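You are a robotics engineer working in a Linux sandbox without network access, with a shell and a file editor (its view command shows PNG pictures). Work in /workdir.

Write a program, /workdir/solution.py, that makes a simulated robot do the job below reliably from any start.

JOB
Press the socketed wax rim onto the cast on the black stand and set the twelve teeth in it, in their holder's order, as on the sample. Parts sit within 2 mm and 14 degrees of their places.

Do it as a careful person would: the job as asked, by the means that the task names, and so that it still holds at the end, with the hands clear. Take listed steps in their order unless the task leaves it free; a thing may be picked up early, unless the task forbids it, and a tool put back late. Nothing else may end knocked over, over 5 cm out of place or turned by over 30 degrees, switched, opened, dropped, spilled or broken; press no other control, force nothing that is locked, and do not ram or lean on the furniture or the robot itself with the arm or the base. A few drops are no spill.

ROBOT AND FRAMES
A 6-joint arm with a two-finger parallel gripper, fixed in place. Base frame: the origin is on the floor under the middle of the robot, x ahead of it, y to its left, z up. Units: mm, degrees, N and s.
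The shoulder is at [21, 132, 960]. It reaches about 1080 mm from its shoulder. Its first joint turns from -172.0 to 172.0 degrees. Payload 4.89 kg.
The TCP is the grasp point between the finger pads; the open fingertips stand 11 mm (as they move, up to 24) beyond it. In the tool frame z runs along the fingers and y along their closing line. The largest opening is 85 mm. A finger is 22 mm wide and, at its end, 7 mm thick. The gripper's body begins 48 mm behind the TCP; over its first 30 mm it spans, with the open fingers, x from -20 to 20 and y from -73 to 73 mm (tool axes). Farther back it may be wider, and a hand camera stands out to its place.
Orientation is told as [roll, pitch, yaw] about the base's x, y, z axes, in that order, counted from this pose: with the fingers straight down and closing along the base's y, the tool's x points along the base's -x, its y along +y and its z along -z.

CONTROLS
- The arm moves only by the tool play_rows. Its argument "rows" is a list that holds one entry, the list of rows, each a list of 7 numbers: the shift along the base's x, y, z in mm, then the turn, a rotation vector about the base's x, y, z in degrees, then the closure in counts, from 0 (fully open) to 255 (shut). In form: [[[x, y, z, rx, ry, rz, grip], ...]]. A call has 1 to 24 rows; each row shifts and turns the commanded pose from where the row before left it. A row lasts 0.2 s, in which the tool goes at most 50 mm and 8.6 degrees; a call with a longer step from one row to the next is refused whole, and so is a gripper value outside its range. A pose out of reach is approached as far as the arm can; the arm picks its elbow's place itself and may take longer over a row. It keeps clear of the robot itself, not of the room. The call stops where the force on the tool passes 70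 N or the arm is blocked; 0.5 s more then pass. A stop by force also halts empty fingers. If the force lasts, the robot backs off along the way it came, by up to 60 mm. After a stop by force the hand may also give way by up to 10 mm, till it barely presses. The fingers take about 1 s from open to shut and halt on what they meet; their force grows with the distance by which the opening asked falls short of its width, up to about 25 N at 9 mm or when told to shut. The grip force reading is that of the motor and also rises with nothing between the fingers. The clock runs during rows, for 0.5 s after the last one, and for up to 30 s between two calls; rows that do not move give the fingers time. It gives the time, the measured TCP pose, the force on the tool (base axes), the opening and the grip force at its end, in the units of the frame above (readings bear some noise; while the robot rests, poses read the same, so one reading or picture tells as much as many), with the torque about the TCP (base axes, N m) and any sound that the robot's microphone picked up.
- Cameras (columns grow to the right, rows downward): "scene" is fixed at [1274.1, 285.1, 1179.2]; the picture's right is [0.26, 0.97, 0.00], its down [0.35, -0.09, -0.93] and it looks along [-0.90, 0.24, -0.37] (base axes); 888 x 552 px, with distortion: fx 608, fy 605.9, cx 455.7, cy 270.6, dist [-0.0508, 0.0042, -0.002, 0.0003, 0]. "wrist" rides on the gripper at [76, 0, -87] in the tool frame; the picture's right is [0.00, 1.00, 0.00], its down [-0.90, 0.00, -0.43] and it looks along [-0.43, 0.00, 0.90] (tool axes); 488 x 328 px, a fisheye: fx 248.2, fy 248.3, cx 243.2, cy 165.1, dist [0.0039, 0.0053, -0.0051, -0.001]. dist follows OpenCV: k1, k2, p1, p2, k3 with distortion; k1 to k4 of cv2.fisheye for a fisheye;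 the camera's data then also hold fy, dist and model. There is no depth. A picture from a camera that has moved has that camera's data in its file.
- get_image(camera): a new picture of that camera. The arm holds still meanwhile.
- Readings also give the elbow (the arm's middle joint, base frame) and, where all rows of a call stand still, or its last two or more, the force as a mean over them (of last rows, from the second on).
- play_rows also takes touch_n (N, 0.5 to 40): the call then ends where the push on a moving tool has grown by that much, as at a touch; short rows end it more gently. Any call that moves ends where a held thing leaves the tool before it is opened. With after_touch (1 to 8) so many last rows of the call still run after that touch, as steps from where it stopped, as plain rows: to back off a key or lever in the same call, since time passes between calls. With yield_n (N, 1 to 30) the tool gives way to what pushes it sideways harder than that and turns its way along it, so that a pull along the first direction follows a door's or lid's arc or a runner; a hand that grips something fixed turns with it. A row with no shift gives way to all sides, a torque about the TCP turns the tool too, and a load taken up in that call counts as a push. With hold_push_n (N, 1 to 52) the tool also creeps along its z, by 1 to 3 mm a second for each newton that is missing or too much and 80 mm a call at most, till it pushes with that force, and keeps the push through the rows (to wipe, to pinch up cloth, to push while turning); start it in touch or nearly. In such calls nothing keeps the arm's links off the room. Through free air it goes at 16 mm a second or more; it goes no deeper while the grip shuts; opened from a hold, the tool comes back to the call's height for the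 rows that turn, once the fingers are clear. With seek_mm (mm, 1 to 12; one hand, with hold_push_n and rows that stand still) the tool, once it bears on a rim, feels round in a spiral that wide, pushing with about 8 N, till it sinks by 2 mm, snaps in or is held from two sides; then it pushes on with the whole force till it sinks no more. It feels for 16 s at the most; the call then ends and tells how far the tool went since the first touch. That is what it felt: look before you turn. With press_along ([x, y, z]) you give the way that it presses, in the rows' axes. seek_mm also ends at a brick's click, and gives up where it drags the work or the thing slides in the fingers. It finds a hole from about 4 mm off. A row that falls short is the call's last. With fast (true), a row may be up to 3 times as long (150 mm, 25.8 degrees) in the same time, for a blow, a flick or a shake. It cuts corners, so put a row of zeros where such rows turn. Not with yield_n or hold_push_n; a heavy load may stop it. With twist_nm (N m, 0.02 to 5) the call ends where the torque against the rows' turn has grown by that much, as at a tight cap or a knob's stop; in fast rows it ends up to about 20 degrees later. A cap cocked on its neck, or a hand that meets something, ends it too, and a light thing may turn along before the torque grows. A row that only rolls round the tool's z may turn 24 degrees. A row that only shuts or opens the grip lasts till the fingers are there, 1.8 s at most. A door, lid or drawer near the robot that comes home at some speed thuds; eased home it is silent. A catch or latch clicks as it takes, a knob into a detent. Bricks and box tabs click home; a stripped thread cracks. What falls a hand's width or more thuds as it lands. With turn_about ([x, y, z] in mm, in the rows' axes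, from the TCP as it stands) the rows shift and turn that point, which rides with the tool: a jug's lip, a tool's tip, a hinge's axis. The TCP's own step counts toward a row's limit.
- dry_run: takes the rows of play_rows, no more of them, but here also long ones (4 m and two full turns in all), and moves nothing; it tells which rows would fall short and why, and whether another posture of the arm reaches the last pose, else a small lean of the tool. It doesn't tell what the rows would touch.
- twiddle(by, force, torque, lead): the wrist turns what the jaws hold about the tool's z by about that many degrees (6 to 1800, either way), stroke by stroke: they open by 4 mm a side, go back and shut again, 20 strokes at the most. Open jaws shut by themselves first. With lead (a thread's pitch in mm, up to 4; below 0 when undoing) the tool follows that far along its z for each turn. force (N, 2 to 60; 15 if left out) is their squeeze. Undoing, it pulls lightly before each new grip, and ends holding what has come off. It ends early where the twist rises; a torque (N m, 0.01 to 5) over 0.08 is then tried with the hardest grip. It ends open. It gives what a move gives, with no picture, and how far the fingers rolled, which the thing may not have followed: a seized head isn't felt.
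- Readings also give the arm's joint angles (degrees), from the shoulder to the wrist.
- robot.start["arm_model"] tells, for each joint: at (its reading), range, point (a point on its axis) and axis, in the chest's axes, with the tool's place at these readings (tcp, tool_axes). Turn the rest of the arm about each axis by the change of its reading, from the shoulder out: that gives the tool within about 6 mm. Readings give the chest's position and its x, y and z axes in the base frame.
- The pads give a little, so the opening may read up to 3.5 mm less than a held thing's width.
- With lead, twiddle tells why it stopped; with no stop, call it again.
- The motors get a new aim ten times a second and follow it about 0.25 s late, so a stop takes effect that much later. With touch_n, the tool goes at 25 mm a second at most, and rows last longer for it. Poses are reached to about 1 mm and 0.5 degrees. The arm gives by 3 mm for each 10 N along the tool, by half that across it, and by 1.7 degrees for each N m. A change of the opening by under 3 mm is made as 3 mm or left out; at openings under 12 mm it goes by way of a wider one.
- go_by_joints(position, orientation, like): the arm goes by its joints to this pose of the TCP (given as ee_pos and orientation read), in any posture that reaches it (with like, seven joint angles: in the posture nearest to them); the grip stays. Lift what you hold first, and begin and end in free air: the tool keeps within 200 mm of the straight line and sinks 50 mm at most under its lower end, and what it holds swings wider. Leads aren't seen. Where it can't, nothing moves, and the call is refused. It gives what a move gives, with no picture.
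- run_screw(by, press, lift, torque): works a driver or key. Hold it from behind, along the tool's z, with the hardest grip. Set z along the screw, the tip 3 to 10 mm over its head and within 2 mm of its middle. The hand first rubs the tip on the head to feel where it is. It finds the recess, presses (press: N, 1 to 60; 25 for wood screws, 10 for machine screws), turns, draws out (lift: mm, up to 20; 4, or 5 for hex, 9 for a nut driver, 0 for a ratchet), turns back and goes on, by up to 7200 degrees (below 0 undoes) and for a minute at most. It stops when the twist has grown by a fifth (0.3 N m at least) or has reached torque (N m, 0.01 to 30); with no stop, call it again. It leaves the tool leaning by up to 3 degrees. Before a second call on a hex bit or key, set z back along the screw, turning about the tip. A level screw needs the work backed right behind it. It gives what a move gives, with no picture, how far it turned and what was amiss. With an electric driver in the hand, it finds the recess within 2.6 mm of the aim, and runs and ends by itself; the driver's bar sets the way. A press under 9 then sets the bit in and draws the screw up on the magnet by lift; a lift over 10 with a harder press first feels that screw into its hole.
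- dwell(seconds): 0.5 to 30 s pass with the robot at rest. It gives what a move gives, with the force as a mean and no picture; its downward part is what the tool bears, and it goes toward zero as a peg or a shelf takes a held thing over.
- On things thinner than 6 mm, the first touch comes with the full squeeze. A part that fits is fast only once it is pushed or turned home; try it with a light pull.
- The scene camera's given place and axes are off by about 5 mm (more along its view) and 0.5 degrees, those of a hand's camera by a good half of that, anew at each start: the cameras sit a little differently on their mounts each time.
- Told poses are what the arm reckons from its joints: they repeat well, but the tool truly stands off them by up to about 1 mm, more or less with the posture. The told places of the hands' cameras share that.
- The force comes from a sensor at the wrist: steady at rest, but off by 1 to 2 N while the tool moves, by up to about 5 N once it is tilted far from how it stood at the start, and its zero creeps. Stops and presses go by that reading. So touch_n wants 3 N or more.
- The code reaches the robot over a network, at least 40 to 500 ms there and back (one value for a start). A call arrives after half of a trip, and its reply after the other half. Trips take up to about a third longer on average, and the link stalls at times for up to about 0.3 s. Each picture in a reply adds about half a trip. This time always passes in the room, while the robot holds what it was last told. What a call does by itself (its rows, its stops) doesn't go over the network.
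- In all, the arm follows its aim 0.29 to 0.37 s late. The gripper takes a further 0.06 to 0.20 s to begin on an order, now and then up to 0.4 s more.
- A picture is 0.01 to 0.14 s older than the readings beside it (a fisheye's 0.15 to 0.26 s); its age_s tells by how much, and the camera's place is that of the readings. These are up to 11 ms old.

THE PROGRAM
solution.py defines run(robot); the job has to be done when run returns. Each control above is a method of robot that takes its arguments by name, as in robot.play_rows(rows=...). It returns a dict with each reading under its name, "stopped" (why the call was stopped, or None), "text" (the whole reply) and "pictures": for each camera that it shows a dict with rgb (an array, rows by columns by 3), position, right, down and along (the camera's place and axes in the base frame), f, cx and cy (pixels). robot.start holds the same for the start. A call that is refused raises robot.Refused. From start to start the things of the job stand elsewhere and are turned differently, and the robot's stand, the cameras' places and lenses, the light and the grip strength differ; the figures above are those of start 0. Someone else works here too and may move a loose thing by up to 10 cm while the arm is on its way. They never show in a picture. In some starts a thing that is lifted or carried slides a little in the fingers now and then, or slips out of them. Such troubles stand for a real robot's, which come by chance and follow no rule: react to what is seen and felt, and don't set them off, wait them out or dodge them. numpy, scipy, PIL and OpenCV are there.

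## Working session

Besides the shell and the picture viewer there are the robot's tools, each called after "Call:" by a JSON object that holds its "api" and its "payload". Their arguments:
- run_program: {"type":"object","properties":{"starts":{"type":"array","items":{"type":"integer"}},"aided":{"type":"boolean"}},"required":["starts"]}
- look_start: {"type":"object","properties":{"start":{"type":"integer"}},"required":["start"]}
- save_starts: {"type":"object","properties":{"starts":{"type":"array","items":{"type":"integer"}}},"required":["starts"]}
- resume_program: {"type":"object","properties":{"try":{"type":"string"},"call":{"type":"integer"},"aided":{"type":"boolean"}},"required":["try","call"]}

Start 0 reads:
clock: 0.0
ee_pos: [481.3, 262.8, 1048.2]
orientation: [0.0, 0.0, 0.0]
ft_force: [0.0, 0.0, 0.0]
moment: [0.0, 0.0, 0.0]
grip_width: 85.2
finger_force: 0.0
joint angles: [16.3, -0.3, 0.0, 104.3, 104.0, 90.0, 16.3]
elbow: [56.0, 6.0, 1385.0]
chest position: [0.1, -0.2, 959.8]
chest axes: [[1.0, 0.0, 0.0], [0.0, 1.0, 0.0], [0.0, 0.0, 1.0]]
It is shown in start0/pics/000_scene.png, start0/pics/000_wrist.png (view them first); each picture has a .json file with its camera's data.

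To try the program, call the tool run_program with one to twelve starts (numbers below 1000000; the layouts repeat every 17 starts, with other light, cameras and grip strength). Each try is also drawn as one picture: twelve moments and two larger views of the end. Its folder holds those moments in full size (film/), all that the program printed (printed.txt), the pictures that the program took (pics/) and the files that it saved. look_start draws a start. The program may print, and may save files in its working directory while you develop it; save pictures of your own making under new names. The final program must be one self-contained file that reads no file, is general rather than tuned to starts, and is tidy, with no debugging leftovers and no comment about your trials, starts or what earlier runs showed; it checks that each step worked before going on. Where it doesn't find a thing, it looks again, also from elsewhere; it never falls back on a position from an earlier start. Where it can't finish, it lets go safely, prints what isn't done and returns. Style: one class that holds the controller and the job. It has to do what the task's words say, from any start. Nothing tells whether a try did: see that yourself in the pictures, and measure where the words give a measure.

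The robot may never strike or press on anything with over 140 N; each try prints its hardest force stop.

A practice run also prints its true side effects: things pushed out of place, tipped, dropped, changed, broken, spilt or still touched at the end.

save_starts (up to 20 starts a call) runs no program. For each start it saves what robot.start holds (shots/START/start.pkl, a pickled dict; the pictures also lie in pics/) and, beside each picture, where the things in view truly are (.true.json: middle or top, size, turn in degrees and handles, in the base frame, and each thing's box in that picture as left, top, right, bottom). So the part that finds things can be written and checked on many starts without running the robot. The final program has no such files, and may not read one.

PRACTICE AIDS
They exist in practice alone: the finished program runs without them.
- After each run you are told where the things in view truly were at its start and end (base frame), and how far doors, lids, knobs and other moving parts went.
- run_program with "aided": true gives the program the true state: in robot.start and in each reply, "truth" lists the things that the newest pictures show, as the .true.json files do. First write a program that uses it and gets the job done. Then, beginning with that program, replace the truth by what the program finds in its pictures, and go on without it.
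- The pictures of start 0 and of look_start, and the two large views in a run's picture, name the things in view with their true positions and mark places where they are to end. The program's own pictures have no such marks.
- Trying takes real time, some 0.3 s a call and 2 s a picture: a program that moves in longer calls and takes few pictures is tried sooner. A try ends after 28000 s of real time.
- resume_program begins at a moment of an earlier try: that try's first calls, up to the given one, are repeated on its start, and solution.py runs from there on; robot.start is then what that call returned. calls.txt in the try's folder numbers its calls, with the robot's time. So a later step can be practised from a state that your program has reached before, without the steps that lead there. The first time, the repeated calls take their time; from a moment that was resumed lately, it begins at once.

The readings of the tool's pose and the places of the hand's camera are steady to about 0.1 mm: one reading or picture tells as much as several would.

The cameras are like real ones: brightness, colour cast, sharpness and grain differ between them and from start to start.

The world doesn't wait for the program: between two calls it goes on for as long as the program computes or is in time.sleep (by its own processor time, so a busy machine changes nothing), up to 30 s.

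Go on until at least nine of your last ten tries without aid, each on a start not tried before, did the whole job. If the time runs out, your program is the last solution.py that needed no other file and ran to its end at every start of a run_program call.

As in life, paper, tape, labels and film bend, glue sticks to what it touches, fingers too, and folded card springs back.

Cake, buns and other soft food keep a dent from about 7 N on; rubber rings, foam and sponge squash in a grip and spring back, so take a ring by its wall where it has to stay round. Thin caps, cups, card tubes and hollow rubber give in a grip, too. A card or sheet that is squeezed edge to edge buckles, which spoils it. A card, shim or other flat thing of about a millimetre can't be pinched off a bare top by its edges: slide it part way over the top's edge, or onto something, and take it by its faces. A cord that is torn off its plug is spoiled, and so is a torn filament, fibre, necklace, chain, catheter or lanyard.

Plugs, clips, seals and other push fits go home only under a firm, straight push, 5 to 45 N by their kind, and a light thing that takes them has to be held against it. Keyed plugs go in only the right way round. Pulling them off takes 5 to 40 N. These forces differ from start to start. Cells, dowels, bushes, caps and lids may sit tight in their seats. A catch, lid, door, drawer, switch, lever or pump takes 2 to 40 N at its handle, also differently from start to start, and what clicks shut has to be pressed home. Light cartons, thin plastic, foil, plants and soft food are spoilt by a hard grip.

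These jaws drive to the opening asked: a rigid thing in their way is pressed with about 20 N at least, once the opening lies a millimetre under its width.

```bash
cd /workdir; ls -laR . | head -50; cat start0/pics/*.json; nproc; free -g; python3 -c "import cv2, scipy, numpy; print(cv2.__version__, scipy.__version__, numpy.__version__)"
```

```text
.:
total 16
drwxr-xr-x  4 agent agent 4096 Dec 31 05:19 .
drwxr-xr-x 22 root  root  4096 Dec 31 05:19 ..
drwxr-xr-x  2 agent agent 4096 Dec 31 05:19 pics
drwxr-xr-x  3 agent agent 4096 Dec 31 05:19 start0

./pics:
total 8
drwxr-xr-x 2 agent agent 4096 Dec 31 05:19 .
drwxr-xr-x 4 agent agent 4096 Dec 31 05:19 ..

./start0:
total 12
drwxr-xr-x 3 agent agent 4096 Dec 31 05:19 .
drwxr-xr-x 4 agent agent 4096 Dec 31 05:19 ..
drwxr-xr-x 2 agent agent 4096 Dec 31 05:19 pics

./start0/pics:
total 868
drwxr-xr-x 2 agent agent   4096 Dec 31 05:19 .
drwxr-xr-x 3 agent agent   4096 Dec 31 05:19 ..
-rw-r--r-- 1 agent agent    274 Jan  1  1970 000_scene.json
-rw-r--r-- 1 agent agent 614549 Jan  1  1970 000_scene.png
-rw-r--r-- 1 agent agent    268 Jan  1  1970 000_wrist.json
-rw-r--r-- 1 agent agent 252834 Jan  1  1970 000_wrist.png
{"position": [1274.1, 285.1, 1179.2], "right": [0.2581, 0.9661, 0.0], "down": [0.3547, -0.0948, -0.9302], "along": [-0.8986, 0.2401, -0.3671], "f": 608.0, "cx": 455.7, "cy": 270.6, "fy": 605.9, "dist": [-0.0508, 0.0042, -0.002, 0.0003, 0], "model": "radial", "age_s": 0.084}{"position": [405.7, 262.0, 1133.8], "right": [0.0005, 1.0, 0.0012], "down": [0.9022, -0.001, 0.4312], "along": [0.4312, 0.0009, -0.9022], "f": 248.2, "cx": 243.2, "cy": 165.1, "fy": 248.3, "dist": [0.0039, 0.0053, -0.0051, -0.001], "model": "fisheye", "age_s": 0.247}2
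               total        used        free      shared  buff/cache   available
Mem:               3           0           3           0           0           3
Swap:              0           0           0
4.12.0 1.16.1 2.3.5
```

View /workdir/start0/pics/000_scene.png

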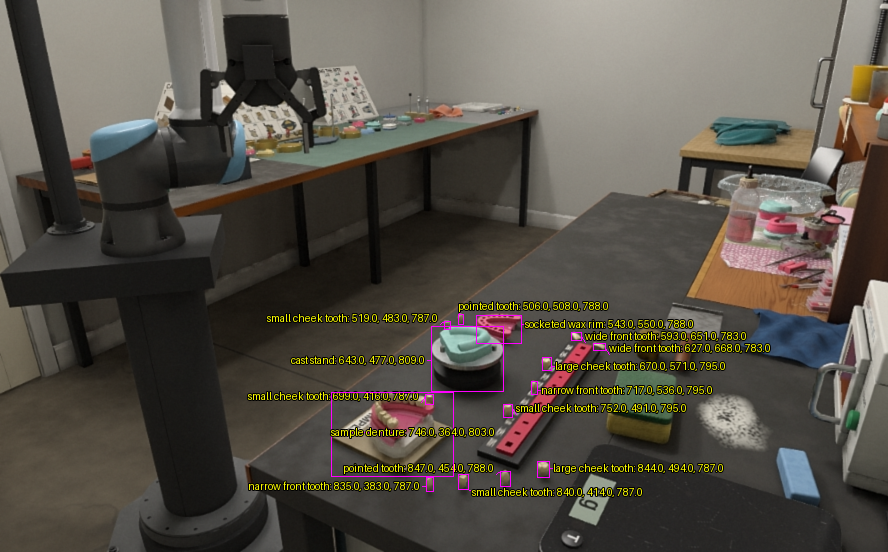

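View /workdir/start0/pics/000_wrist.png

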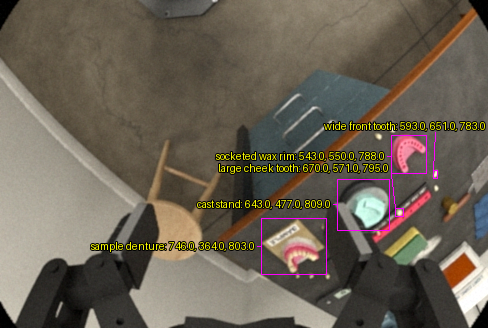

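Call:
{"api": "save_starts", "payload": {"starts": [0,1,2,3,4,5,6,7,8,9,10,11,12,13,14,15,16]}}

```text
shots/0: start.pkl, pics/000_scene.true.json, pics/000_wrist.true.json
shots/1: start.pkl, pics/000_scene.true.json, pics/000_wrist.true.json
shots/2: start.pkl, pics/000_scene.true.json, pics/000_wrist.true.json
shots/3: start.pkl, pics/000_scene.true.json, pics/000_wrist.true.json
shots/4: start.pkl, pics/000_scene.true.json, pics/000_wrist.true.json
shots/5: start.pkl, pics/000_scene.true.json, pics/000_wrist.true.json
shots/6: start.pkl, pics/000_scene.true.json, pics/000_wrist.true.json
shots/7: start.pkl, pics/000_scene.true.json, pics/000_wrist.true.json
shots/8: start.pkl, pics/000_scene.true.json, pics/000_wrist.true.json
shots/9: start.pkl, pics/000_scene.true.json, pics/000_wrist.true.json
shots/10: start.pkl, pics/000_scene.true.json, pics/000_wrist.true.json
shots/11: start.pkl, pics/000_scene.true.json, pics/000_wrist.true.json
shots/12: start.pkl, pics/000_scene.true.json, pics/000_wrist.true.json
shots/13: start.pkl, pics/000_scene.true.json, pics/000_wrist.true.json
shots/14: start.pkl, pics/000_scene.true.json, pics/000_wrist.true.json
shots/15: start.pkl, pics/000_scene.true.json, pics/000_wrist.true.json
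shots/16: start.pkl, pics/000_scene.true.json, pics/000_wrist.true.json
```

```bash
cd /workdir; ls -R shots/0; cat shots/0/pics/000_scene.true.json; echo; cat shots/0/pics/000_wrist.true.json; python3 -c "
import pickle
d=pickle.load(open('shots/0/start.pkl','rb'))
for k,v in d.items():
    if k!='pictures': print(k,':',v)
print({k:(v if k!='rgb' else v.shape) for k,v in d['pictures']['wrist'].items()})
"; pip list 2>/dev/null; which gcc g++ cc clang
```

```text
shots/0:
pics
start.pkl

shots/0/pics:
000_scene.json
000_scene.png
000_scene.true.json
000_wrist.json
000_wrist.png
000_wrist.true.json
{"time_s": 0.0, "things": [{"name": "cast stand", "centre": [643.0, 477.0, 809.0], "size": [88.0, 88.0, 57.0], "yaw": -180.0, "tilt": 0, "foot_top_z": [780.0, 837.0], "box": [431, 326, 503, 391]}, {"name": "large cheek tooth", "centre": [670.0, 571.0, 795.0], "size": [10.0, 11.0, 13.0], "yaw": 156.0, "tilt": 0, "foot_top_z": [788.0, 801.0], "box": [542, 357, 551, 370]}, {"name": "small cheek tooth", "centre": [519.0, 483.0, 787.0], "size": [7.0, 9.0, 14.0], "yaw": -21.0, "tilt": 0, "foot_top_z": [780.0, 794.0], "box": [444, 321, 450, 329]}, {"name": "small cheek tooth", "centre": [840.0, 414.0, 787.0], "size": [7.0, 9.0, 14.0], "yaw": -148.0, "tilt": 0, "foot_top_z": [780.0, 794.0], "box": [458, 474, 468, 489]}, {"name": "pointed tooth", "centre": [847.0, 454.0, 788.0], "size": [8.0, 8.0, 16.0], "yaw": -178.0, "tilt": 0, "foot_top_z": [780.0, 796.0], "box": [500, 471, 510, 486]}, {"name": "narrow front tooth", "centre": [717.0, 536.0, 795.0], "size": [7.0, 6.0, 14.0], "yaw": -163.0, "tilt": 0, "foot_top_z": [788.0, 802.0], "box": [531, 381, 537, 393]}, {"name": "wide front tooth", "centre": [627.0, 668.0, 783.0], "size": [9.0, 6.0, 16.0], "yaw": 137.0, "tilt": 96, "foot_top_z":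 [779.0, 788.0], "box": [593, 343, 605, 350]}, {"name": "wide front tooth", "centre": [593.0, 651.0, 783.0], "size": [9.0, 6.0, 16.0], "yaw": 97.0, "tilt": 96, "foot_top_z": [779.0, 788.0], "box": [571, 332, 581, 340]}, {"name": "narrow front tooth", "centre": [835.0, 383.0, 787.0], "size": [7.0, 6.0, 14.0], "yaw": 121.0, "tilt": 0, "foot_top_z": [780.0, 794.0], "box": [426, 477, 433, 491]}, {"name": "pointed tooth", "centre": [506.0, 508.0, 788.0], "size": [8.0, 8.0, 16.0], "yaw": 2.0, "tilt": 0, "foot_top_z": [780.0, 796.0], "box": [458, 314, 463, 324]}, {"name": "small cheek tooth", "centre": [699.0, 416.0, 787.0], "size": [7.0, 9.0, 14.0], "yaw": 128.0, "tilt": 0, "foot_top_z": [780.0, 794.0], "box": [425, 394, 433, 404]}, {"name": "small cheek tooth", "centre": [752.0, 491.0, 795.0], "size": [7.0, 9.0, 14.0], "yaw": 172.0, "tilt": 0, "foot_top_z": [788.0, 802.0], "box": [503, 404, 512, 417]}, {"name": "large cheek tooth", "centre": [844.0, 494.0, 787.0], "size": [10.0, 11.0, 13.0], "yaw": -87.0, "tilt": 0, "foot_top_z": [780.0, 793.0], "box": [537, 461, 549, 477]}, {"name": "socketed wax rim", "centre": [543.0, 550.0, 788.0], "size": [65.0, 59.0, 16.0], "yaw": -37.0, "tilt": 0, "foot_top_z": [780.0, 796.0], "box": [476, 315, 521, 343]}, {"name": "sample denture", "centre": [746.0, 364.0, 803.0], "size": [84.0, 98.0, 47.0], "yaw": -49.0, "tilt": 0, "foot_top_z": [780.0, 827.0], "box": [331, 392, 453, 476]}]}
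{"time_s": 0.0, "things": [{"name": "cast stand", "centre": [643.0, 477.0, 809.0], "size": [88.0, 88.0, 57.0], "yaw": -180.0, "tilt": 0, "foot_top_z": [780.0, 837.0], "box": [337, 179, 389, 230]}, {"name": "large cheek tooth", "centre": [670.0, 571.0, 795.0], "size": [10.0, 11.0, 13.0], "yaw": 156.0, "tilt": 0, "foot_top_z": [788.0, 801.0], "box": [395, 208, 403, 216]}, {"name": "small cheek tooth", "centre": [519.0, 483.0, 787.0], "size": [7.0, 9.0, 14.0], "yaw": -21.0, "tilt": 0, "foot_top_z": [780.0, 794.0]}, {"name": "small cheek tooth", "centre": [840.0, 414.0, 787.0], "size": [7.0, 9.0, 14.0], "yaw": -148.0, "tilt": 0, "foot_top_z": [780.0, 794.0]}, {"name": "pointed tooth", "centre": [847.0, 454.0, 788.0], "size": [8.0, 8.0, 16.0], "yaw": -178.0, "tilt": 0, "foot_top_z": [780.0, 796.0]}, {"name": "narrow front tooth", "centre": [717.0, 536.0, 795.0], "size": [7.0, 6.0, 14.0], "yaw": -163.0, "tilt": 0, "foot_top_z": [788.0, 802.0]}, {"name": "wide front tooth", "centre": [627.0, 668.0, 783.0], "size": [9.0, 6.0, 16.0], "yaw": 137.0, "tilt": 96, "foot_top_z": [779.0, 788.0]}, {"name": "wide front tooth", "centre": [593.0, 651.0, 783.0], "size": [9.0, 6.0, 16.0], "yaw": 97.0, "tilt": 96, "foot_top_z": [779.0, 788.0], "box": [433, 170, 437, 178]}, {"name": "narrow front tooth", "centre": [835.0, 383.0, 787.0], "size": [7.0, 6.0, 14.0], "yaw": 121.0, "tilt": 0, "foot_top_z": [780.0, 794.0]}, {"name": "pointed tooth", "centre": [506.0, 508.0, 788.0], "size": [8.0, 8.0, 16.0], "yaw": 2.0, "tilt": 0, "foot_top_z": [780.0, 796.0]}, {"name": "small cheek tooth", "centre": [699.0, 416.0, 787.0], "size": [7.0, 9.0, 14.0], "yaw": 128.0, "tilt": 0, "foot_top_z": [780.0, 794.0]}, {"name": "small cheek tooth", "centre": [752.0, 491.0, 795.0], "size": [7.0, 9.0, 14.0], "yaw": 172.0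, "tilt": 0, "foot_top_z": [788.0, 802.0]}, {"name": "large cheek tooth", "centre": [844.0, 494.0, 787.0], "size": [10.0, 11.0, 13.0], "yaw": -87.0, "tilt": 0, "foot_top_z": [780.0, 793.0]}, {"name": "socketed wax rim", "centre": [543.0, 550.0, 788.0], "size": [65.0, 59.0, 16.0], "yaw": -37.0, "tilt": 0, "foot_top_z": [780.0, 796.0], "box": [391, 135, 426, 173]}, {"name": "sample denture", "centre": [746.0, 364.0, 803.0], "size": [84.0, 98.0, 47.0], "yaw": -49.0, "tilt": 0, "foot_top_z": [780.0, 827.0], "box": [261, 218, 326, 274]}]}stopped : None
text : clock: 0.0
ee_pos: [481.3, 262.8, 1048.2]
orientation: [0.0, 0.0, 0.0]
ft_force: [0.0, 0.0, 0.0]
moment: [0.0, 0.0, 0.0]
grip_width: 85.2
finger_force: 0.0
joint angles: [16.3, -0.3, 0.0, 104.3, 104.0, 90.0, 16.3]
elbow: [56.0, 6.0, 1385.0]
chest position: [0.1, -0.2, 959.8]
chest axes: [[1.0, 0.0, 0.0], [0.0, 1.0, 0.0], [0.0, 0.0, 1.0]]
clock : 0.0
ee_pos : [481.3, 262.8, 1048.2]
orientation : [0.0, 0.0, 0.0]
ft_force : [0.0, 0.0, 0.0]
moment : [0.0, 0.0, 0.0]
grip_width : 85.2
finger_force : 0.0
joint angles : [16.3, -0.3, 0.0, 104.3, 104.0, 90.0, 16.3]
elbow : [56.0, 6.0, 1385.0]
chest position : [0.1, -0.2, 959.8]
chest axes : [[1.0, 0.0, 0.0], [0.0, 1.0, 0.0], [0.0, 0.0, 1.0]]
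arm_model : {'at': [16.32, -0.32, 0.0, 104.33, 104.05, 90.04, 16.31], 'range': [[-170.0, 170.0], [-95.0, 112.0], [0.0, 0.0], [2.0, 164.0], [-66.0, 273.0], [-170.0, 170.0], [-175.0, 175.0]], 'point': [[60.0, 0.0, 0.0], [21.2, 132.4, 0.0], [21.2, 132.4, 0.0], [55.8, 6.0, 425.0], [420.8, 112.9, 330.1], [385.1, 234.8, 330.1], [481.1, 262.8, 230.1]], 'axis': [[0.0, 0.0, 1.0], [-0.281, 0.9597, 0.0], [0.0, 0.0, 0.0], [-0.281, 0.9597, 0.0], [0.281, -0.9597, 0.0], [-0.9597, -0.281, -0.0006], [0.0008, -0.0005, -1.0]], 'slides': [False, False, False, False, False, False, False], 'tcp': [481.2, 262.8, 88.1], 'tool_axes': [[-1.0, -0.0001, -0.0008], [-0.0001, 1.0, -0.0005], [0.0008, -0.0005, -1.0]]}
{'position': array([ 405.7,  262. , 1133.8]), 'right': array([5.0e-04, 1.0e+00, 1.2e-03]), 'down': array([ 0.9022, -0.001 ,  0.4312]), 'along': array([ 4.312e-01,  9.000e-04, -9.022e-01]), 'f': 248.2, 'cx': 243.2, 'cy': 165.1, 'fy': 248.3, 'dist': array([ 0.0039,  0.0053, -0.0051, -0.001 ]), 'model': 'fisheye', 'age_s': 0.247, 'rgb': (328, 488, 3)}which: no gcc in (/usr/local/sbin:/usr/local/bin:/usr/sbin:/usr/bin:/sbin:/bin)
which: no g++ in (/usr/local/sbin:/usr/local/bin:/usr/sbin:/usr/bin:/sbin:/bin)
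which: no cc in (/usr/local/sbin:/usr/local/bin:/usr/sbin:/usr/bin:/sbin:/bin)
which: no clang in (/usr/local/sbin:/usr/local/bin:/usr/sbin:/usr/bin:/sbin:/bin)
```

```bash
cd /workdir; python3 -c "
import json,pickle
for s in range(17):
    d=pickle.load(open(f'shots/{s}/start.pkl','rb'))
    print('---',s,d['ee_pos'],d['orientation'],d['joint angles'],d['chest position'], d['pictures']['scene']['position'], d['pictures']['scene']['rgb'].shape, d['pictures']['wrist']['rgb'].shape,d['pictures']['wrist']['f'],d['pictures']['wrist'].get('model'))
    t=json.load(open(f'shots/{s}/pics/000_scene.true.json'))['things']
    for x in sorted(t,key=lambda x:x['name']): print('   ',x['name'],x['centre'],x['size'],x['yaw'],x['tilt'],x['foot_top_z'], [k for k in x if k not in ('name','centre','size','yaw','tilt','foot_top_z','box')])
"; python3 -c "
import pkgutil; print([m.name for m in pkgutil.iter_modules() if 'site-packages' in str(m.module_finder) or 'dist-packages' in str(m.module_finder)])"; python3 --version; lscpu | head -40
```

```text
--- 0 [481.3, 262.8, 1048.2] [0.0, 0.0, 0.0] [16.3, -0.3, 0.0, 104.3, 104.0, 90.0, 16.3] [0.1, -0.2, 959.8] [1274.1  285.1 1179.2] (552, 888, 3) (328, 488, 3) 248.2 fisheye
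    cast stand [643.0, 477.0, 809.0] [88.0, 88.0, 57.0] -180.0 0 [780.0, 837.0] []
    large cheek tooth [670.0, 571.0, 795.0] [10.0, 11.0, 13.0] 156.0 0 [788.0, 801.0] []
    large cheek tooth [844.0, 494.0, 787.0] [10.0, 11.0, 13.0] -87.0 0 [780.0, 793.0] []
    narrow front tooth [717.0, 536.0, 795.0] [7.0, 6.0, 14.0] -163.0 0 [788.0, 802.0] []
    narrow front tooth [835.0, 383.0, 787.0] [7.0, 6.0, 14.0] 121.0 0 [780.0, 794.0] []
    pointed tooth [847.0, 454.0, 788.0] [8.0, 8.0, 16.0] -178.0 0 [780.0, 796.0] []
    pointed tooth [506.0, 508.0, 788.0] [8.0, 8.0, 16.0] 2.0 0 [780.0, 796.0] []
    sample denture [746.0, 364.0, 803.0] [84.0, 98.0, 47.0] -49.0 0 [780.0, 827.0] []
    small cheek tooth [519.0, 483.0, 787.0] [7.0, 9.0, 14.0] -21.0 0 [780.0, 794.0] []
    small cheek tooth [840.0, 414.0, 787.0] [7.0, 9.0, 14.0] -148.0 0 [780.0, 794.0] []
    small cheek tooth [699.0, 416.0, 787.0] [7.0, 9.0, 14.0] 128.0 0 [780.0, 794.0] []
    small cheek tooth [752.0, 491.0, 795.0] [7.0, 9.0, 14.0] 172.0 0 [788.0, 802.0] []
    socketed wax rim [543.0, 550.0, 788.0] [65.0, 59.0, 16.0] -37.0 0 [780.0, 796.0] []
    wide front tooth [627.0, 668.0, 783.0] [9.0, 6.0, 16.0] 137.0 96 [779.0, 788.0] []
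    wide front tooth [593.0, 651.0, 783.0] [9.0, 6.0, 16.0] 97.0 96 [779.0, 788.0] []
--- 1 [266.3, 571.8, 1044.0] [0.0, 0.0, 0.0] [57.4, 15.0, 0.0, 87.4, 102.4, 90.0, 57.4] [-0.1, -0.3, 960.0] [1026.8  269.2 1464.7] (552, 888, 3) (328, 488, 3) 248.2 fisheye
    cast stand [536.0, 386.0, 809.0] [88.0, 88.0, 57.0] 53.0 0 [780.0, 837.0] []
    hot rim plate [533.0, 768.0, 789.0] [202.0, 75.0, 18.0] -42.0 0 [780.0, 798.0] []
    large cheek tooth [556.0, 544.0, 795.0] [10.0, 11.0, 13.0] 2.0 0 [788.0, 801.0] []
    large cheek tooth [752.0, 408.0, 787.0] [10.0, 11.0, 13.0] 26.0 0 [780.0, 793.0] []
    pointed tooth [403.0, 548.0, 788.0] [8.0, 8.0, 16.0] -131.0 0 [780.0, 796.0] []
    pointed tooth [439.0, 429.0, 788.0] [8.0, 8.0, 16.0] 147.0 0 [780.0, 796.0] []
    small cheek tooth [539.0, 485.0, 787.0] [7.0, 9.0, 14.0] -60.0 0 [780.0, 794.0] []
    small cheek tooth [377.0, 514.0, 787.0] [7.0, 9.0, 14.0] 16.0 0 [780.0, 794.0] []
    small cheek tooth [533.0, 520.0, 787.0] [7.0, 9.0, 14.0] 137.0 0 [780.0, 794.0] []
    small cheek tooth [563.0, 463.0, 787.0] [7.0, 9.0, 14.0] 119.0 0 [780.0, 794.0] []
    socketed wax rim [466.0, 507.0, 788.0] [65.0, 59.0, 16.0] 128.0 0 [780.0, 796.0] []
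    tall snuffing thimble [559.0, 686.0, 797.0] [30.0, 29.0, 34.0] -45.0 0 [780.0, 814.0] []
    tooth holder [615.0, 516.0, 786.0] [268.0, 46.0, 13.0] -45.0 0 [780.0, 793.0] []
    wide front tooth [708.0, 367.0, 783.0] [9.0, 6.0, 16.0] -104.0 96 [779.0, 788.0] []
    wide front tooth [440.0, 640.0, 788.0] [9.0, 6.0, 16.0] -118.0 0 [780.0, 796.0] []
--- 2 [150.8, 489.3, 1062.3] [0.0, 0.0, 0.0] [63.8, -0.6, 0.0, 102.5, 101.9, 90.0, 63.9] [-0.0, -0.0, 960.1] [ 831.6 -277.4 1273.9] (552, 888, 3) (328, 488, 3) 248.2 fisheye
    cast stand [626.0, 423.0, 809.0] [88.0, 88.0, 57.0] -148.0 0 [780.0, 837.0] []
    large cheek tooth [746.0, 387.0, 787.0] [10.0, 11.0, 13.0] 8.0 0 [780.0, 793.0] []
    large cheek tooth [698.0, 365.0, 787.0] [10.0, 11.0, 13.0] 10.0 0 [780.0, 793.0] []
    narrow front tooth [580.0, 367.0, 783.0] [7.0, 6.0, 14.0] 69.0 96 [779.0, 787.0] []
    narrow front tooth [766.0, 360.0, 787.0] [7.0, 6.0, 14.0] 97.0 0 [780.0, 794.0] []
    pointed tooth [945.0, 298.0, 788.0] [8.0, 8.0, 16.0] 124.0 0 [780.0, 796.0] []
    pointed tooth [688.0, 299.0, 788.0] [8.0, 8.0, 16.0] 41.0 0 [780.0, 796.0] []
    small cheek tooth [632.0, 560.0, 787.0] [7.0, 9.0, 14.0] -170.0 0 [780.0, 794.0] []
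    small cheek tooth [784.0, 309.0, 787.0] [7.0, 9.0, 14.0] -76.0 0 [780.0, 794.0] []
    small cheek tooth [666.0, 556.0, 787.0] [7.0, 9.0, 14.0] -110.0 0 [780.0, 794.0] []
    small cheek tooth [733.0, 257.0, 787.0] [7.0, 9.0, 14.0] -150.0 0 [780.0, 794.0] []
    socketed wax rim [558.0, 544.0, 788.0] [65.0, 59.0, 16.0] 127.0 0 [780.0, 796.0] []
    wide front tooth [719.0, 303.0, 788.0] [9.0, 6.0, 16.0] 130.0 0 [780.0, 796.0] []
    wide front tooth [664.0, 345.0, 788.0] [9.0, 6.0, 16.0] 165.0 0 [780.0, 796.0] []
--- 3 [189.5, 517.2, 1083.3] [0.1, 0.0, 0.1] [61.3, 3.8, 0.0, 94.8, 98.7, 89.9, 61.3] [-0.0, -0.1, 960.1] [ 477.5 -322.1 1444.5] (552, 888, 3) (328, 488, 3) 248.2 fisheye
    cast stand [610.0, 437.0, 809.0] [88.0, 88.0, 57.0] -82.0 0 [780.0, 837.0] []
    large cheek tooth [576.0, 567.0, 787.0] [10.0, 11.0, 13.0] -173.0 0 [780.0, 793.0] []
    large cheek tooth [613.0, 626.0, 787.0] [10.0, 11.0, 13.0] -39.0 0 [780.0, 793.0] []
    narrow front tooth [523.0, 473.0, 783.0] [7.0, 6.0, 14.0] -68.0 101 [778.0, 788.0] []
    narrow front tooth [692.0, 354.0, 787.0] [7.0, 6.0, 14.0] 139.0 0 [780.0, 794.0] []
    pointed tooth [569.0, 622.0, 788.0] [8.0, 8.0, 16.0] -120.0 0 [780.0, 796.0] []
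    pointed tooth [554.0, 509.0, 788.0] [8.0, 8.0, 16.0] 114.0 0 [780.0, 796.0] []
    small cheek tooth [726.0, 400.0, 787.0] [7.0, 9.0, 14.0] 86.0 0 [780.0, 794.0] []
    small cheek tooth [660.0, 345.0, 787.0] [7.0, 9.0, 14.0] -98.0 0 [780.0, 794.0] []
    small cheek tooth [837.0, 433.0, 787.0] [7.0, 9.0, 14.0] -26.0 0 [780.0, 794.0] []
    small cheek tooth [578.0, 348.0, 787.0] [7.0, 9.0, 14.0] -53.0 0 [780.0, 794.0] []
    socketed wax rim [494.0, 555.0, 788.0] [65.0, 59.0, 16.0] -81.0 0 [780.0, 796.0] []
    wide front tooth [893.0, 358.0, 788.0] [9.0, 6.0, 16.0] -95.0 0 [780.0, 796.0] []
    wide front tooth [835.0, 319.0, 788.0] [9.0, 6.0, 16.0] -60.0 0 [780.0, 796.0] []
--- 4 [596.9, 12.1, 1069.6] [0.0, 0.0, 0.1] [-13.2, 4.6, 0.0, 96.0, 100.6, 90.0, -13.2] [0.0, 0.1, 960.0] [ 162.3   28.6 1967. ] (552, 888, 3) (328, 488, 3) 248.2 fisheye
    cast stand [599.0, 506.0, 809.0] [88.0, 88.0, 57.0] -47.0 0 [780.0, 837.0] []
    large cheek tooth [508.0, 539.0, 787.0] [10.0, 11.0, 13.0] 144.0 0 [780.0, 793.0] []
    large cheek tooth [806.0, 436.0, 787.0] [10.0, 11.0, 13.0] 66.0 0 [780.0, 793.0] []
    pointed tooth [788.0, 456.0, 788.0] [8.0, 8.0, 16.0] 69.0 0 [780.0, 796.0] []
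    pointed tooth [455.0, 603.0, 788.0] [8.0, 8.0, 16.0] 145.0 0 [780.0, 796.0] []
    small cheek tooth [503.0, 643.0, 787.0] [7.0, 9.0, 14.0] 40.0 0 [780.0, 794.0] []
    small cheek tooth [540.0, 680.0, 787.0] [7.0, 9.0, 14.0] 71.0 0 [780.0, 794.0] []
    small cheek tooth [792.0, 548.0, 787.0] [7.0, 9.0, 14.0] 60.0 0 [780.0, 794.0] []
    small cheek tooth [608.0, 626.0, 783.0] [7.0, 9.0, 14.0] 123.0 80 [778.0, 788.0] []
    socketed wax rim [408.0, 644.0, 788.0] [65.0, 59.0, 16.0] -49.0 0 [780.0, 796.0] []
    wide front tooth [502.0, 571.0, 788.0] [9.0, 6.0, 16.0] -19.0 0 [780.0, 796.0] []
    wide front tooth [543.0, 573.0, 788.0] [9.0, 6.0, 16.0] 89.0 0 [780.0, 796.0] []
--- 5 [142.0, 441.1, 1058.2] [0.0, 0.1, 0.0] [62.1, -7.5, 0.0, 109.4, 101.9, 89.9, 62.1] [-0.0, 0.0, 959.9] [-1063.1  1761.6  1647.2] (552, 888, 3) (328, 488, 3) 248.2 fisheye
    cast stand [551.0, 478.0, 809.0] [88.0, 88.0, 57.0] 165.0 0 [780.0, 837.0] []
    socketed wax rim [519.0, 697.0, 788.0] [65.0, 59.0, 16.0] 54.0 0 [780.0, 796.0] []
--- 6 [560.6, -1.8, 1043.6] [0.0, 0.0, -0.1] [-15.7, 0.4, 0.0, 104.3, 104.7, 90.0, -15.7] [0.0, 0.0, 960.1] [ 836.   353.6 1885. ] (552, 888, 3) (328, 488, 3) 248.2 fisheye
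    cast stand [702.0, 374.0, 809.0] [88.0, 88.0, 57.0] -109.0 0 [780.0, 837.0] []
    pointed tooth [666.0, 605.0, 788.0] [8.0, 8.0, 16.0] 84.0 0 [780.0, 796.0] []
    pointed tooth [677.0, 484.0, 788.0] [8.0, 8.0, 16.0] -13.0 0 [780.0, 796.0] []
    small cheek tooth [637.0, 494.0, 787.0] [7.0, 9.0, 14.0] -131.0 0 [780.0, 794.0] []
    small cheek tooth [681.0, 634.0, 787.0] [7.0, 9.0, 14.0] -153.0 0 [780.0, 794.0] []
    small cheek tooth [644.0, 561.0, 787.0] [7.0, 9.0, 14.0] 44.0 0 [780.0, 794.0] []
    small cheek tooth [653.0, 464.0, 787.0] [7.0, 9.0, 14.0] -56.0 0 [780.0, 794.0] []
    socketed wax rim [512.0, 521.0, 788.0] [65.0, 59.0, 16.0] 137.0 0 [780.0, 796.0] []
    wide front tooth [709.0, 497.0, 788.0] [9.0, 6.0, 16.0] 154.0 0 [780.0, 796.0] []
    wide front tooth [600.0, 597.0, 788.0] [9.0, 6.0, 16.0] 141.0 0 [780.0, 796.0] []
--- 7 [567.9, 17.8, 1130.7] [0.0, 0.0, 0.1] [-13.3, -0.2, 0.0, 92.0, 91.8, 90.0, -13.3] [-0.2, -0.2, 959.9] [-601.8 1354.3 1811.2] (552, 888, 3) (328, 488, 3) 248.2 fisheye
    cast stand [707.0, 369.0, 809.0] [88.0, 88.0, 57.0] 64.0 0 [780.0, 837.0] []
    large cheek tooth [627.0, 447.0, 787.0] [10.0, 11.0, 13.0] -37.0 0 [780.0, 793.0] []
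    socketed wax rim [555.0, 624.0, 788.0] [65.0, 59.0, 16.0] 23.0 0 [780.0, 796.0] []
    wide front tooth [553.0, 464.0, 783.0] [9.0, 6.0, 16.0] -29.0 96 [779.0, 788.0] []
--- 8 [559.6, -35.5, 1085.4] [0.0, -0.1, 0.1] [-19.6, -0.7, 0.0, 99.2, 98.5, 90.0, -19.7] [0.0, -0.1, 960.1] [1120.   -91.2 1252.8] (552, 888, 3) (328, 488, 3) 248.2 fisheye
    cast stand [578.0, 327.0, 809.0] [88.0, 88.0, 57.0] -49.0 0 [780.0, 837.0] []
    large cheek tooth [792.0, 315.0, 787.0] [10.0, 11.0, 13.0] -91.0 0 [780.0, 793.0] []
    large cheek tooth [674.0, 477.0, 785.0] [10.0, 11.0, 13.0] 131.0 79 [778.0, 792.0] []
    narrow front tooth [476.0, 576.0, 783.0] [7.0, 6.0, 14.0] 3.0 96 [779.0, 787.0] []
    narrow front tooth [617.0, 388.0, 787.0] [7.0, 6.0, 14.0] -108.0 0 [780.0, 794.0] []
    pointed tooth [468.0, 368.0, 788.0] [8.0, 8.0, 16.0] -135.0 0 [780.0, 796.0] []
    pointed tooth [532.0, 441.0, 788.0] [8.0, 8.0, 16.0] -109.0 0 [780.0, 796.0] []
    sample denture [675.0, 223.0, 803.0] [84.0, 98.0, 47.0] -49.0 0 [780.0, 827.0] []
    small cheek tooth [655.0, 305.0, 787.0] [7.0, 9.0, 14.0] 115.0 0 [780.0, 794.0] []
    small cheek tooth [552.0, 401.0, 787.0] [7.0, 9.0, 14.0] 128.0 0 [780.0, 794.0] []
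    small cheek tooth [724.0, 333.0, 795.0] [7.0, 9.0, 14.0] 142.0 0 [788.0, 802.0] []
    small cheek tooth [733.0, 278.0, 787.0] [7.0, 9.0, 14.0] -115.0 0 [780.0, 794.0] []
    socketed wax rim [472.0, 472.0, 788.0] [65.0, 59.0, 16.0] 180.0 0 [780.0, 796.0] []
    wide front tooth [455.0, 392.0, 788.0] [9.0, 6.0, 16.0] -72.0 0 [780.0, 796.0] []
    wide front tooth [776.0, 277.0, 788.0] [9.0, 6.0, 16.0] 103.0 0 [780.0, 796.0] []
--- 9 [256.3, 536.4, 1138.5] [0.0, 0.0, 0.0] [56.3, 8.5, 0.0, 81.4, 90.0, 90.0, 56.3] [-0.1, 0.2, 960.1] [1307.    38.5 1155.9] (552, 888, 3) (328, 488, 3) 248.2 fisheye
    cast stand [668.0, 333.0, 809.0] [88.0, 88.0, 57.0] -139.0 0 [780.0, 837.0] []
    large cheek tooth [636.0, 488.0, 787.0] [10.0, 11.0, 13.0] 1.0 0 [780.0, 793.0] []
    large cheek tooth [725.0, 250.0, 787.0] [10.0, 11.0, 13.0] 45.0 0 [780.0, 793.0] []
    narrow front tooth [739.0, 299.0, 783.0] [7.0, 6.0, 14.0] -18.0 91 [779.0, 788.0] []
    narrow front tooth [873.0, 246.0, 787.0] [7.0, 6.0, 14.0] -36.0 0 [780.0, 794.0] []
    pointed tooth [652.0, 546.0, 788.0] [8.0, 8.0, 16.0] 128.0 0 [780.0, 796.0] []
    pointed tooth [919.0, 259.0, 788.0] [8.0, 8.0, 16.0] -73.0 0 [780.0, 796.0] []
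    small cheek tooth [516.0, 462.0, 787.0] [7.0, 9.0, 14.0] 53.0 0 [780.0, 794.0] []
    small cheek tooth [775.0, 274.0, 787.0] [7.0, 9.0, 14.0] -54.0 0 [780.0, 794.0] []
    small cheek tooth [659.0, 215.0, 787.0] [7.0, 9.0, 14.0] -83.0 0 [780.0, 794.0] []
    small cheek tooth [867.0, 316.0, 787.0] [7.0, 9.0, 14.0] 5.0 0 [780.0, 794.0] []
    socketed wax rim [571.0, 477.0, 788.0] [65.0, 59.0, 16.0] -44.0 0 [780.0, 796.0] []
    wide front tooth [603.0, 416.0, 788.0] [9.0, 6.0, 16.0] -5.0 0 [780.0, 796.0] []
    wide front tooth [645.0, 418.0, 788.0] [9.0, 6.0, 16.0] -60.0 0 [780.0, 796.0] []
--- 10 [530.4, 180.0, 1063.9] [0.0, 0.0, 0.1] [5.5, 0.2, 0.0, 101.4, 101.6, 90.0, 5.4] [-0.1, -0.1, 959.8] [ 715.2 -232.1 1123.3] (552, 888, 3) (328, 488, 3) 248.2 fisheye
    cast stand [562.0, 481.0, 809.0] [88.0, 88.0, 57.0] -40.0 0 [780.0, 837.0] []
    large cheek tooth [565.0, 374.0, 787.0] [10.0, 11.0, 13.0] 72.0 0 [780.0, 793.0] []
    large cheek tooth [439.0, 515.0, 787.0] [10.0, 11.0, 13.0] 151.0 0 [780.0, 793.0] []
    narrow front tooth [635.0, 513.0, 783.0] [7.0, 6.0, 14.0] 76.0 96 [779.0, 787.0] []
    narrow front tooth [495.0, 514.0, 787.0] [7.0, 6.0, 14.0] 2.0 0 [780.0, 794.0] []
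    pointed tooth [481.0, 597.0, 788.0] [8.0, 8.0, 16.0] -123.0 0 [780.0, 796.0] []
    pointed tooth [613.0, 537.0, 783.0] [8.0, 8.0, 16.0] 65.0 79 [778.0, 789.0] []
    sample denture [675.0, 364.0, 803.0] [84.0, 98.0, 47.0] -49.0 0 [780.0, 827.0] []
    small cheek tooth [595.0, 566.0, 784.0] [7.0, 9.0, 14.0] 11.0 82 [778.0, 790.0] []
    small cheek tooth [582.0, 601.0, 795.0] [7.0, 9.0, 14.0] 121.0 0 [788.0, 802.0] []
    small cheek tooth [613.0, 644.0, 787.0] [7.0, 9.0, 14.0] 110.0 0 [780.0, 794.0] []
    small cheek tooth [435.0, 611.0, 787.0] [7.0, 9.0, 14.0] -156.0 0 [780.0, 794.0] []
    socketed wax rim [426.0, 694.0, 788.0] [65.0, 59.0, 16.0] -57.0 0 [780.0, 796.0] []
    wide front tooth [686.0, 490.0, 796.0] [9.0, 6.0, 16.0] -35.0 0 [788.0, 804.0] []
    wide front tooth [636.0, 441.0, 783.0] [9.0, 6.0, 16.0] 66.0 96 [779.0, 788.0] []
--- 11 [446.0, 396.6, 1122.9] [0.0, 0.0, 0.0] [31.8, 6.2, 0.0, 86.4, 92.5, 90.0, 31.8] [0.1, 0.0, 960.0] [ 812.  -343.8 1113.8] (552, 888, 3) (328, 488, 3) 248.2 fisheye
    cast stand [599.0, 313.0, 809.0] [88.0, 88.0, 57.0] 129.0 0 [780.0, 837.0] []
    hot rim plate [639.0, 591.0, 789.0] [202.0, 75.0, 18.0] -42.0 0 [780.0, 798.0] []
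    large cheek tooth [688.0, 430.0, 787.0] [10.0, 11.0, 13.0] -71.0 0 [780.0, 793.0] []
    large cheek tooth [699.0, 224.0, 787.0] [10.0, 11.0, 13.0] 153.0 0 [780.0, 793.0] []
    narrow front tooth [679.0, 299.0, 783.0] [7.0, 6.0, 14.0] -125.0 101 [778.0, 788.0] []
    narrow front tooth [805.0, 200.0, 787.0] [7.0, 6.0, 14.0] -125.0 0 [780.0, 794.0] []
    pointed tooth [549.0, 465.0, 788.0] [8.0, 8.0, 16.0] 0.0 0 [780.0, 796.0] []
    pointed tooth [659.0, 274.0, 788.0] [8.0, 8.0, 16.0] 44.0 0 [780.0, 796.0] []
    small cheek tooth [627.0, 240.0, 787.0] [7.0, 9.0, 14.0] -131.0 0 [780.0, 794.0] []
    small cheek tooth [536.0, 227.0, 787.0] [7.0, 9.0, 14.0] -55.0 0 [780.0, 794.0] []
    small cheek tooth [677.0, 336.0, 787.0] [7.0, 9.0, 14.0] -62.0 0 [780.0, 794.0] []
    small cheek tooth [484.0, 449.0, 787.0] [7.0, 9.0, 14.0] -96.0 0 [780.0, 794.0] []
    socketed wax rim [501.0, 378.0, 788.0] [65.0, 59.0, 16.0] 26.0 0 [780.0, 796.0] []
    tall snuffing thimble [665.0, 509.0, 797.0] [30.0, 29.0, 34.0] -45.0 0 [780.0, 814.0] []
    wide front tooth [739.0, 281.0, 788.0] [9.0, 6.0, 16.0] 88.0 0 [780.0, 796.0] []
    wide front tooth [720.0, 248.0, 788.0] [9.0, 6.0, 16.0] -175.0 0 [780.0, 796.0] []
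--- 12 [159.0, 485.9, 1121.3] [0.0, 0.0, 0.0] [62.8, -1.9, 0.0, 95.0, 93.1, 90.0, 62.8] [-0.1, -0.2, 960.1] [ 961.9  225.  1230.9] (552, 888, 3) (328, 488, 3) 248.2 fisheye
    cast stand [480.0, 408.0, 809.0] [88.0, 88.0, 57.0] -42.0 0 [780.0, 837.0] []
    large cheek tooth [340.0, 460.0, 787.0] [10.0, 11.0, 13.0] 122.0 0 [780.0, 793.0] []
    large cheek tooth [453.0, 517.0, 787.0] [10.0, 11.0, 13.0] 75.0 0 [780.0, 793.0] []
    narrow front tooth [530.0, 373.0, 783.0] [7.0, 6.0, 14.0] -118.0 101 [778.0, 788.0] []
    narrow front tooth [343.0, 586.0, 787.0] [7.0, 6.0, 14.0] -175.0 0 [780.0, 794.0] []
    pointed tooth [388.0, 655.0, 788.0] [8.0, 8.0, 16.0] 153.0 0 [780.0, 796.0] []
    pointed tooth [459.0, 652.0, 788.0] [8.0, 8.0, 16.0] 57.0 0 [780.0, 796.0] []
    small cheek tooth [412.0, 375.0, 787.0] [7.0, 9.0, 14.0] -155.0 0 [780.0, 794.0] []
    small cheek tooth [360.0, 534.0, 787.0] [7.0, 9.0, 14.0] 157.0 0 [780.0, 794.0] []
    small cheek tooth [479.0, 311.0, 787.0] [7.0, 9.0, 14.0] -94.0 0 [780.0, 794.0] []
    small cheek tooth [566.0, 428.0, 787.0] [7.0, 9.0, 14.0] 118.0 0 [780.0, 794.0] []
    socketed wax rim [395.0, 484.0, 788.0] [65.0, 59.0, 16.0] -47.0 0 [780.0, 796.0] []
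    wide front tooth [319.0, 488.0, 788.0] [9.0, 6.0, 16.0] -21.0 0 [780.0, 796.0] []
    wide front tooth [377.0, 606.0, 788.0] [9.0, 6.0, 16.0] -105.0 0 [780.0, 796.0] []
--- 13 [581.2, -183.7, 1082.9] [0.0, 0.0, 0.0] [-33.5, 6.5, 0.0, 91.9, 98.4, 90.0, -33.5] [-0.0, 0.1, 960.2] [1039.  -143.4 1561.7] (552, 888, 3) (328, 488, 3) 248.2 fisheye
    cast stand [636.0, 235.0, 809.0] [88.0, 88.0, 57.0] -7.0 0 [780.0, 837.0] []
    large cheek tooth [474.0, 442.0, 787.0] [10.0, 11.0, 13.0] 143.0 0 [780.0, 793.0] []
    large cheek tooth [592.0, 348.0, 787.0] [10.0, 11.0, 13.0] -58.0 0 [780.0, 793.0] []
    narrow front tooth [778.0, 235.0, 783.0] [7.0, 6.0, 14.0] 140.0 96 [779.0, 787.0] []
    pointed tooth [559.0, 438.0, 788.0] [8.0, 8.0, 16.0] -31.0 0 [780.0, 796.0] []
    pointed tooth [449.0, 412.0, 788.0] [8.0, 8.0, 16.0] -116.0 0 [780.0, 796.0] []
    small cheek tooth [822.0, 194.0, 787.0] [7.0, 9.0, 14.0] 138.0 0 [780.0, 794.0] []
    small cheek tooth [525.0, 295.0, 787.0] [7.0, 9.0, 14.0] -140.0 0 [780.0, 794.0] []
    small cheek tooth [626.0, 474.0, 787.0] [7.0, 9.0, 14.0] 4.0 0 [780.0, 794.0] []
    small cheek tooth [677.0, 319.0, 787.0] [7.0, 9.0, 14.0] -134.0 0 [780.0, 794.0] []
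    socketed wax rim [529.0, 376.0, 788.0] [65.0, 59.0, 16.0] 44.0 0 [780.0, 796.0] []
    wide front tooth [791.0, 328.0, 788.0] [9.0, 6.0, 16.0] 123.0 0 [780.0, 796.0] []
    wide front tooth [735.0, 249.0, 788.0] [9.0, 6.0, 16.0] 32.0 0 [780.0, 796.0] []
--- 14 [373.2, 276.6, 1042.2] [0.1, 0.1, 0.1] [22.7, -11.6, 0.0, 115.1, 103.5, 89.9, 22.7] [-0.0, 0.1, 959.9] [ 803.8 -215.5 1178.7] (552, 888, 3) (328, 488, 3) 248.2 fisheye
    cast stand [588.0, 363.0, 809.0] [88.0, 88.0, 57.0] 69.0 0 [780.0, 837.0] []
    large cheek tooth [524.0, 428.0, 787.0] [10.0, 11.0, 13.0] -3.0 0 [780.0, 793.0] []
    large cheek tooth [545.0, 460.0, 787.0] [10.0, 11.0, 13.0] -130.0 0 [780.0, 793.0] []
    narrow front tooth [792.0, 324.0, 783.0] [7.0, 6.0, 14.0] 32.0 101 [778.0, 788.0] []
    narrow front tooth [705.0, 360.0, 787.0] [7.0, 6.0, 14.0] 129.0 0 [780.0, 794.0] []
    pointed tooth [584.0, 565.0, 788.0] [8.0, 8.0, 16.0] 89.0 0 [780.0, 796.0] []
    pointed tooth [625.0, 273.0, 788.0] [8.0, 8.0, 16.0] 31.0 0 [780.0, 796.0] []
    sample denture [711.0, 258.0, 803.0] [84.0, 98.0, 47.0] -49.0 0 [780.0, 827.0] []
    small cheek tooth [632.0, 484.0, 795.0] [7.0, 9.0, 14.0] -59.0 0 [788.0, 802.0] []
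    small cheek tooth [478.0, 425.0, 787.0] [7.0, 9.0, 14.0] 35.0 0 [780.0, 794.0] []
    small cheek tooth [557.0, 494.0, 787.0] [7.0, 9.0, 14.0] 88.0 0 [780.0, 794.0] []
    small cheek tooth [797.0, 307.0, 787.0] [7.0, 9.0, 14.0] 9.0 0 [780.0, 794.0] []
    socketed wax rim [446.0, 492.0, 788.0] [65.0, 59.0, 16.0] 40.0 0 [780.0, 796.0] []
    tooth holder [686.0, 446.0, 786.0] [268.0, 46.0, 13.0] -45.0 0 [780.0, 793.0] []
    wide front tooth [586.0, 516.0, 796.0] [9.0, 6.0, 16.0] 145.0 0 [788.0, 804.0] []
    wide front tooth [807.0, 334.0, 783.0] [9.0, 6.0, 16.0] -92.0 96 [779.0, 788.0] []
--- 15 [335.3, 476.3, 1098.9] [0.0, 0.0, 0.0] [45.9, 5.9, 0.0, 90.2, 96.1, 90.0, 45.9] [0.0, -0.0, 959.8] [ 589.  -302.2 1253.3] (552, 888, 3) (328, 488, 3) 248.2 fisheye
    cast stand [485.0, 494.0, 809.0] [88.0, 88.0, 57.0] 43.0 0 [780.0, 837.0] []
    large cheek tooth [532.0, 346.0, 787.0] [10.0, 11.0, 13.0] -142.0 0 [780.0, 793.0] []
    large cheek tooth [564.0, 469.0, 787.0] [10.0, 11.0, 13.0] -135.0 0 [780.0, 793.0] []
    narrow front tooth [737.0, 341.0, 783.0] [7.0, 6.0, 14.0] 68.0 96 [779.0, 787.0] []
    narrow front tooth [723.0, 387.0, 787.0] [7.0, 6.0, 14.0] 162.0 0 [780.0, 794.0] []
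    pointed tooth [499.0, 388.0, 788.0] [8.0, 8.0, 16.0] -116.0 0 [780.0, 796.0] []
    pointed tooth [441.0, 596.0, 788.0] [8.0, 8.0, 16.0] 68.0 0 [780.0, 796.0] []
    small cheek tooth [495.0, 707.0, 787.0] [7.0, 9.0, 14.0] 113.0 0 [780.0, 794.0] []
    small cheek tooth [517.0, 419.0, 787.0] [7.0, 9.0, 14.0] 128.0 0 [780.0, 794.0] []
    small cheek tooth [441.0, 656.0, 787.0] [7.0, 9.0, 14.0] -94.0 0 [780.0, 794.0] []
    small cheek tooth [587.0, 413.0, 787.0] [7.0, 9.0, 14.0] 56.0 0 [780.0, 794.0] []
    socketed wax rim [347.0, 579.0, 788.0] [65.0, 59.0, 16.0] 179.0 0 [780.0, 796.0] []
    tall snuffing thimble [559.0, 686.0, 797.0] [30.0, 29.0, 34.0] -45.0 0 [780.0, 814.0] []
    tooth holder [615.0, 516.0, 786.0] [268.0, 46.0, 13.0] -45.0 0 [780.0, 793.0] []
    wide front tooth [786.0, 393.0, 788.0] [9.0, 6.0, 16.0] -61.0 0 [780.0, 796.0] []
    wide front tooth [533.0, 438.0, 788.0] [9.0, 6.0, 16.0] -113.0 0 [780.0, 796.0] []
--- 16 [597.5, 98.2, 1107.1] [0.0, 0.0, 0.1] [-3.9, 5.3, 0.0, 89.7, 95.0, 90.0, -3.9] [0.1, 0.1, 960.0] [-464.  1641.  1743.3] (552, 888, 3) (328, 488, 3) 248.2 fisheye
    cast stand [659.0, 385.0, 809.0] [88.0, 88.0, 57.0] -42.0 0 [780.0, 837.0] []
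    large cheek tooth [526.0, 460.0, 787.0] [10.0, 11.0, 13.0] -130.0 0 [780.0, 793.0] []
    large cheek tooth [600.0, 464.0, 787.0] [10.0, 11.0, 13.0] -22.0 0 [780.0, 793.0] []
    sample denture [746.0, 294.0, 803.0] [84.0, 98.0, 47.0] -49.0 0 [780.0, 827.0] []
    small cheek tooth [515.0, 410.0, 787.0] [7.0, 9.0, 14.0] 35.0 0 [780.0, 794.0] []
    socketed wax rim [517.0, 561.0, 788.0] [65.0, 59.0, 16.0] -81.0 0 [780.0, 796.0] []
    wide front tooth [569.0, 630.0, 788.0] [9.0, 6.0, 16.0] 43.0 0 [780.0, 796.0] []
['OpenGL', 'PIL', 'absl', 'etils', 'fsspec', 'glfw', 'importlib_resources', 'mujoco', 'numpy', 'scipy', 'typing_extensions', 'zipp']
Python 3.13.15bash: lscpu: command not found
```

```bash
cd /workdir; mkdir -p v; python3 -c "
import cv2,numpy as np
ims=[cv2.resize(cv2.imread(f'shots/{s}/pics/000_scene.png'),(666,414)) for s in range(17)]+[np.zeros((414,666,3),np.uint8)]
cv2.imwrite('v/a.png',np.vstack([np.hstack(ims[i*3:i*3+3]) for i in range(3)]))
cv2.imwrite('v/b.png',np.vstack([np.hstack(ims[i*3:i*3+3]) for i in range(3,6)]))
ims=[cv2.resize(cv2.imread(f'shots/{s}/pics/000_wrist.png'),(488,328)) for s in range(16)]
cv2.imwrite('v/c.png',np.vstack([np.hstack(ims[i*4:i*4+4]) for i in range(4)]))
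"
```

```text
(no output)
```

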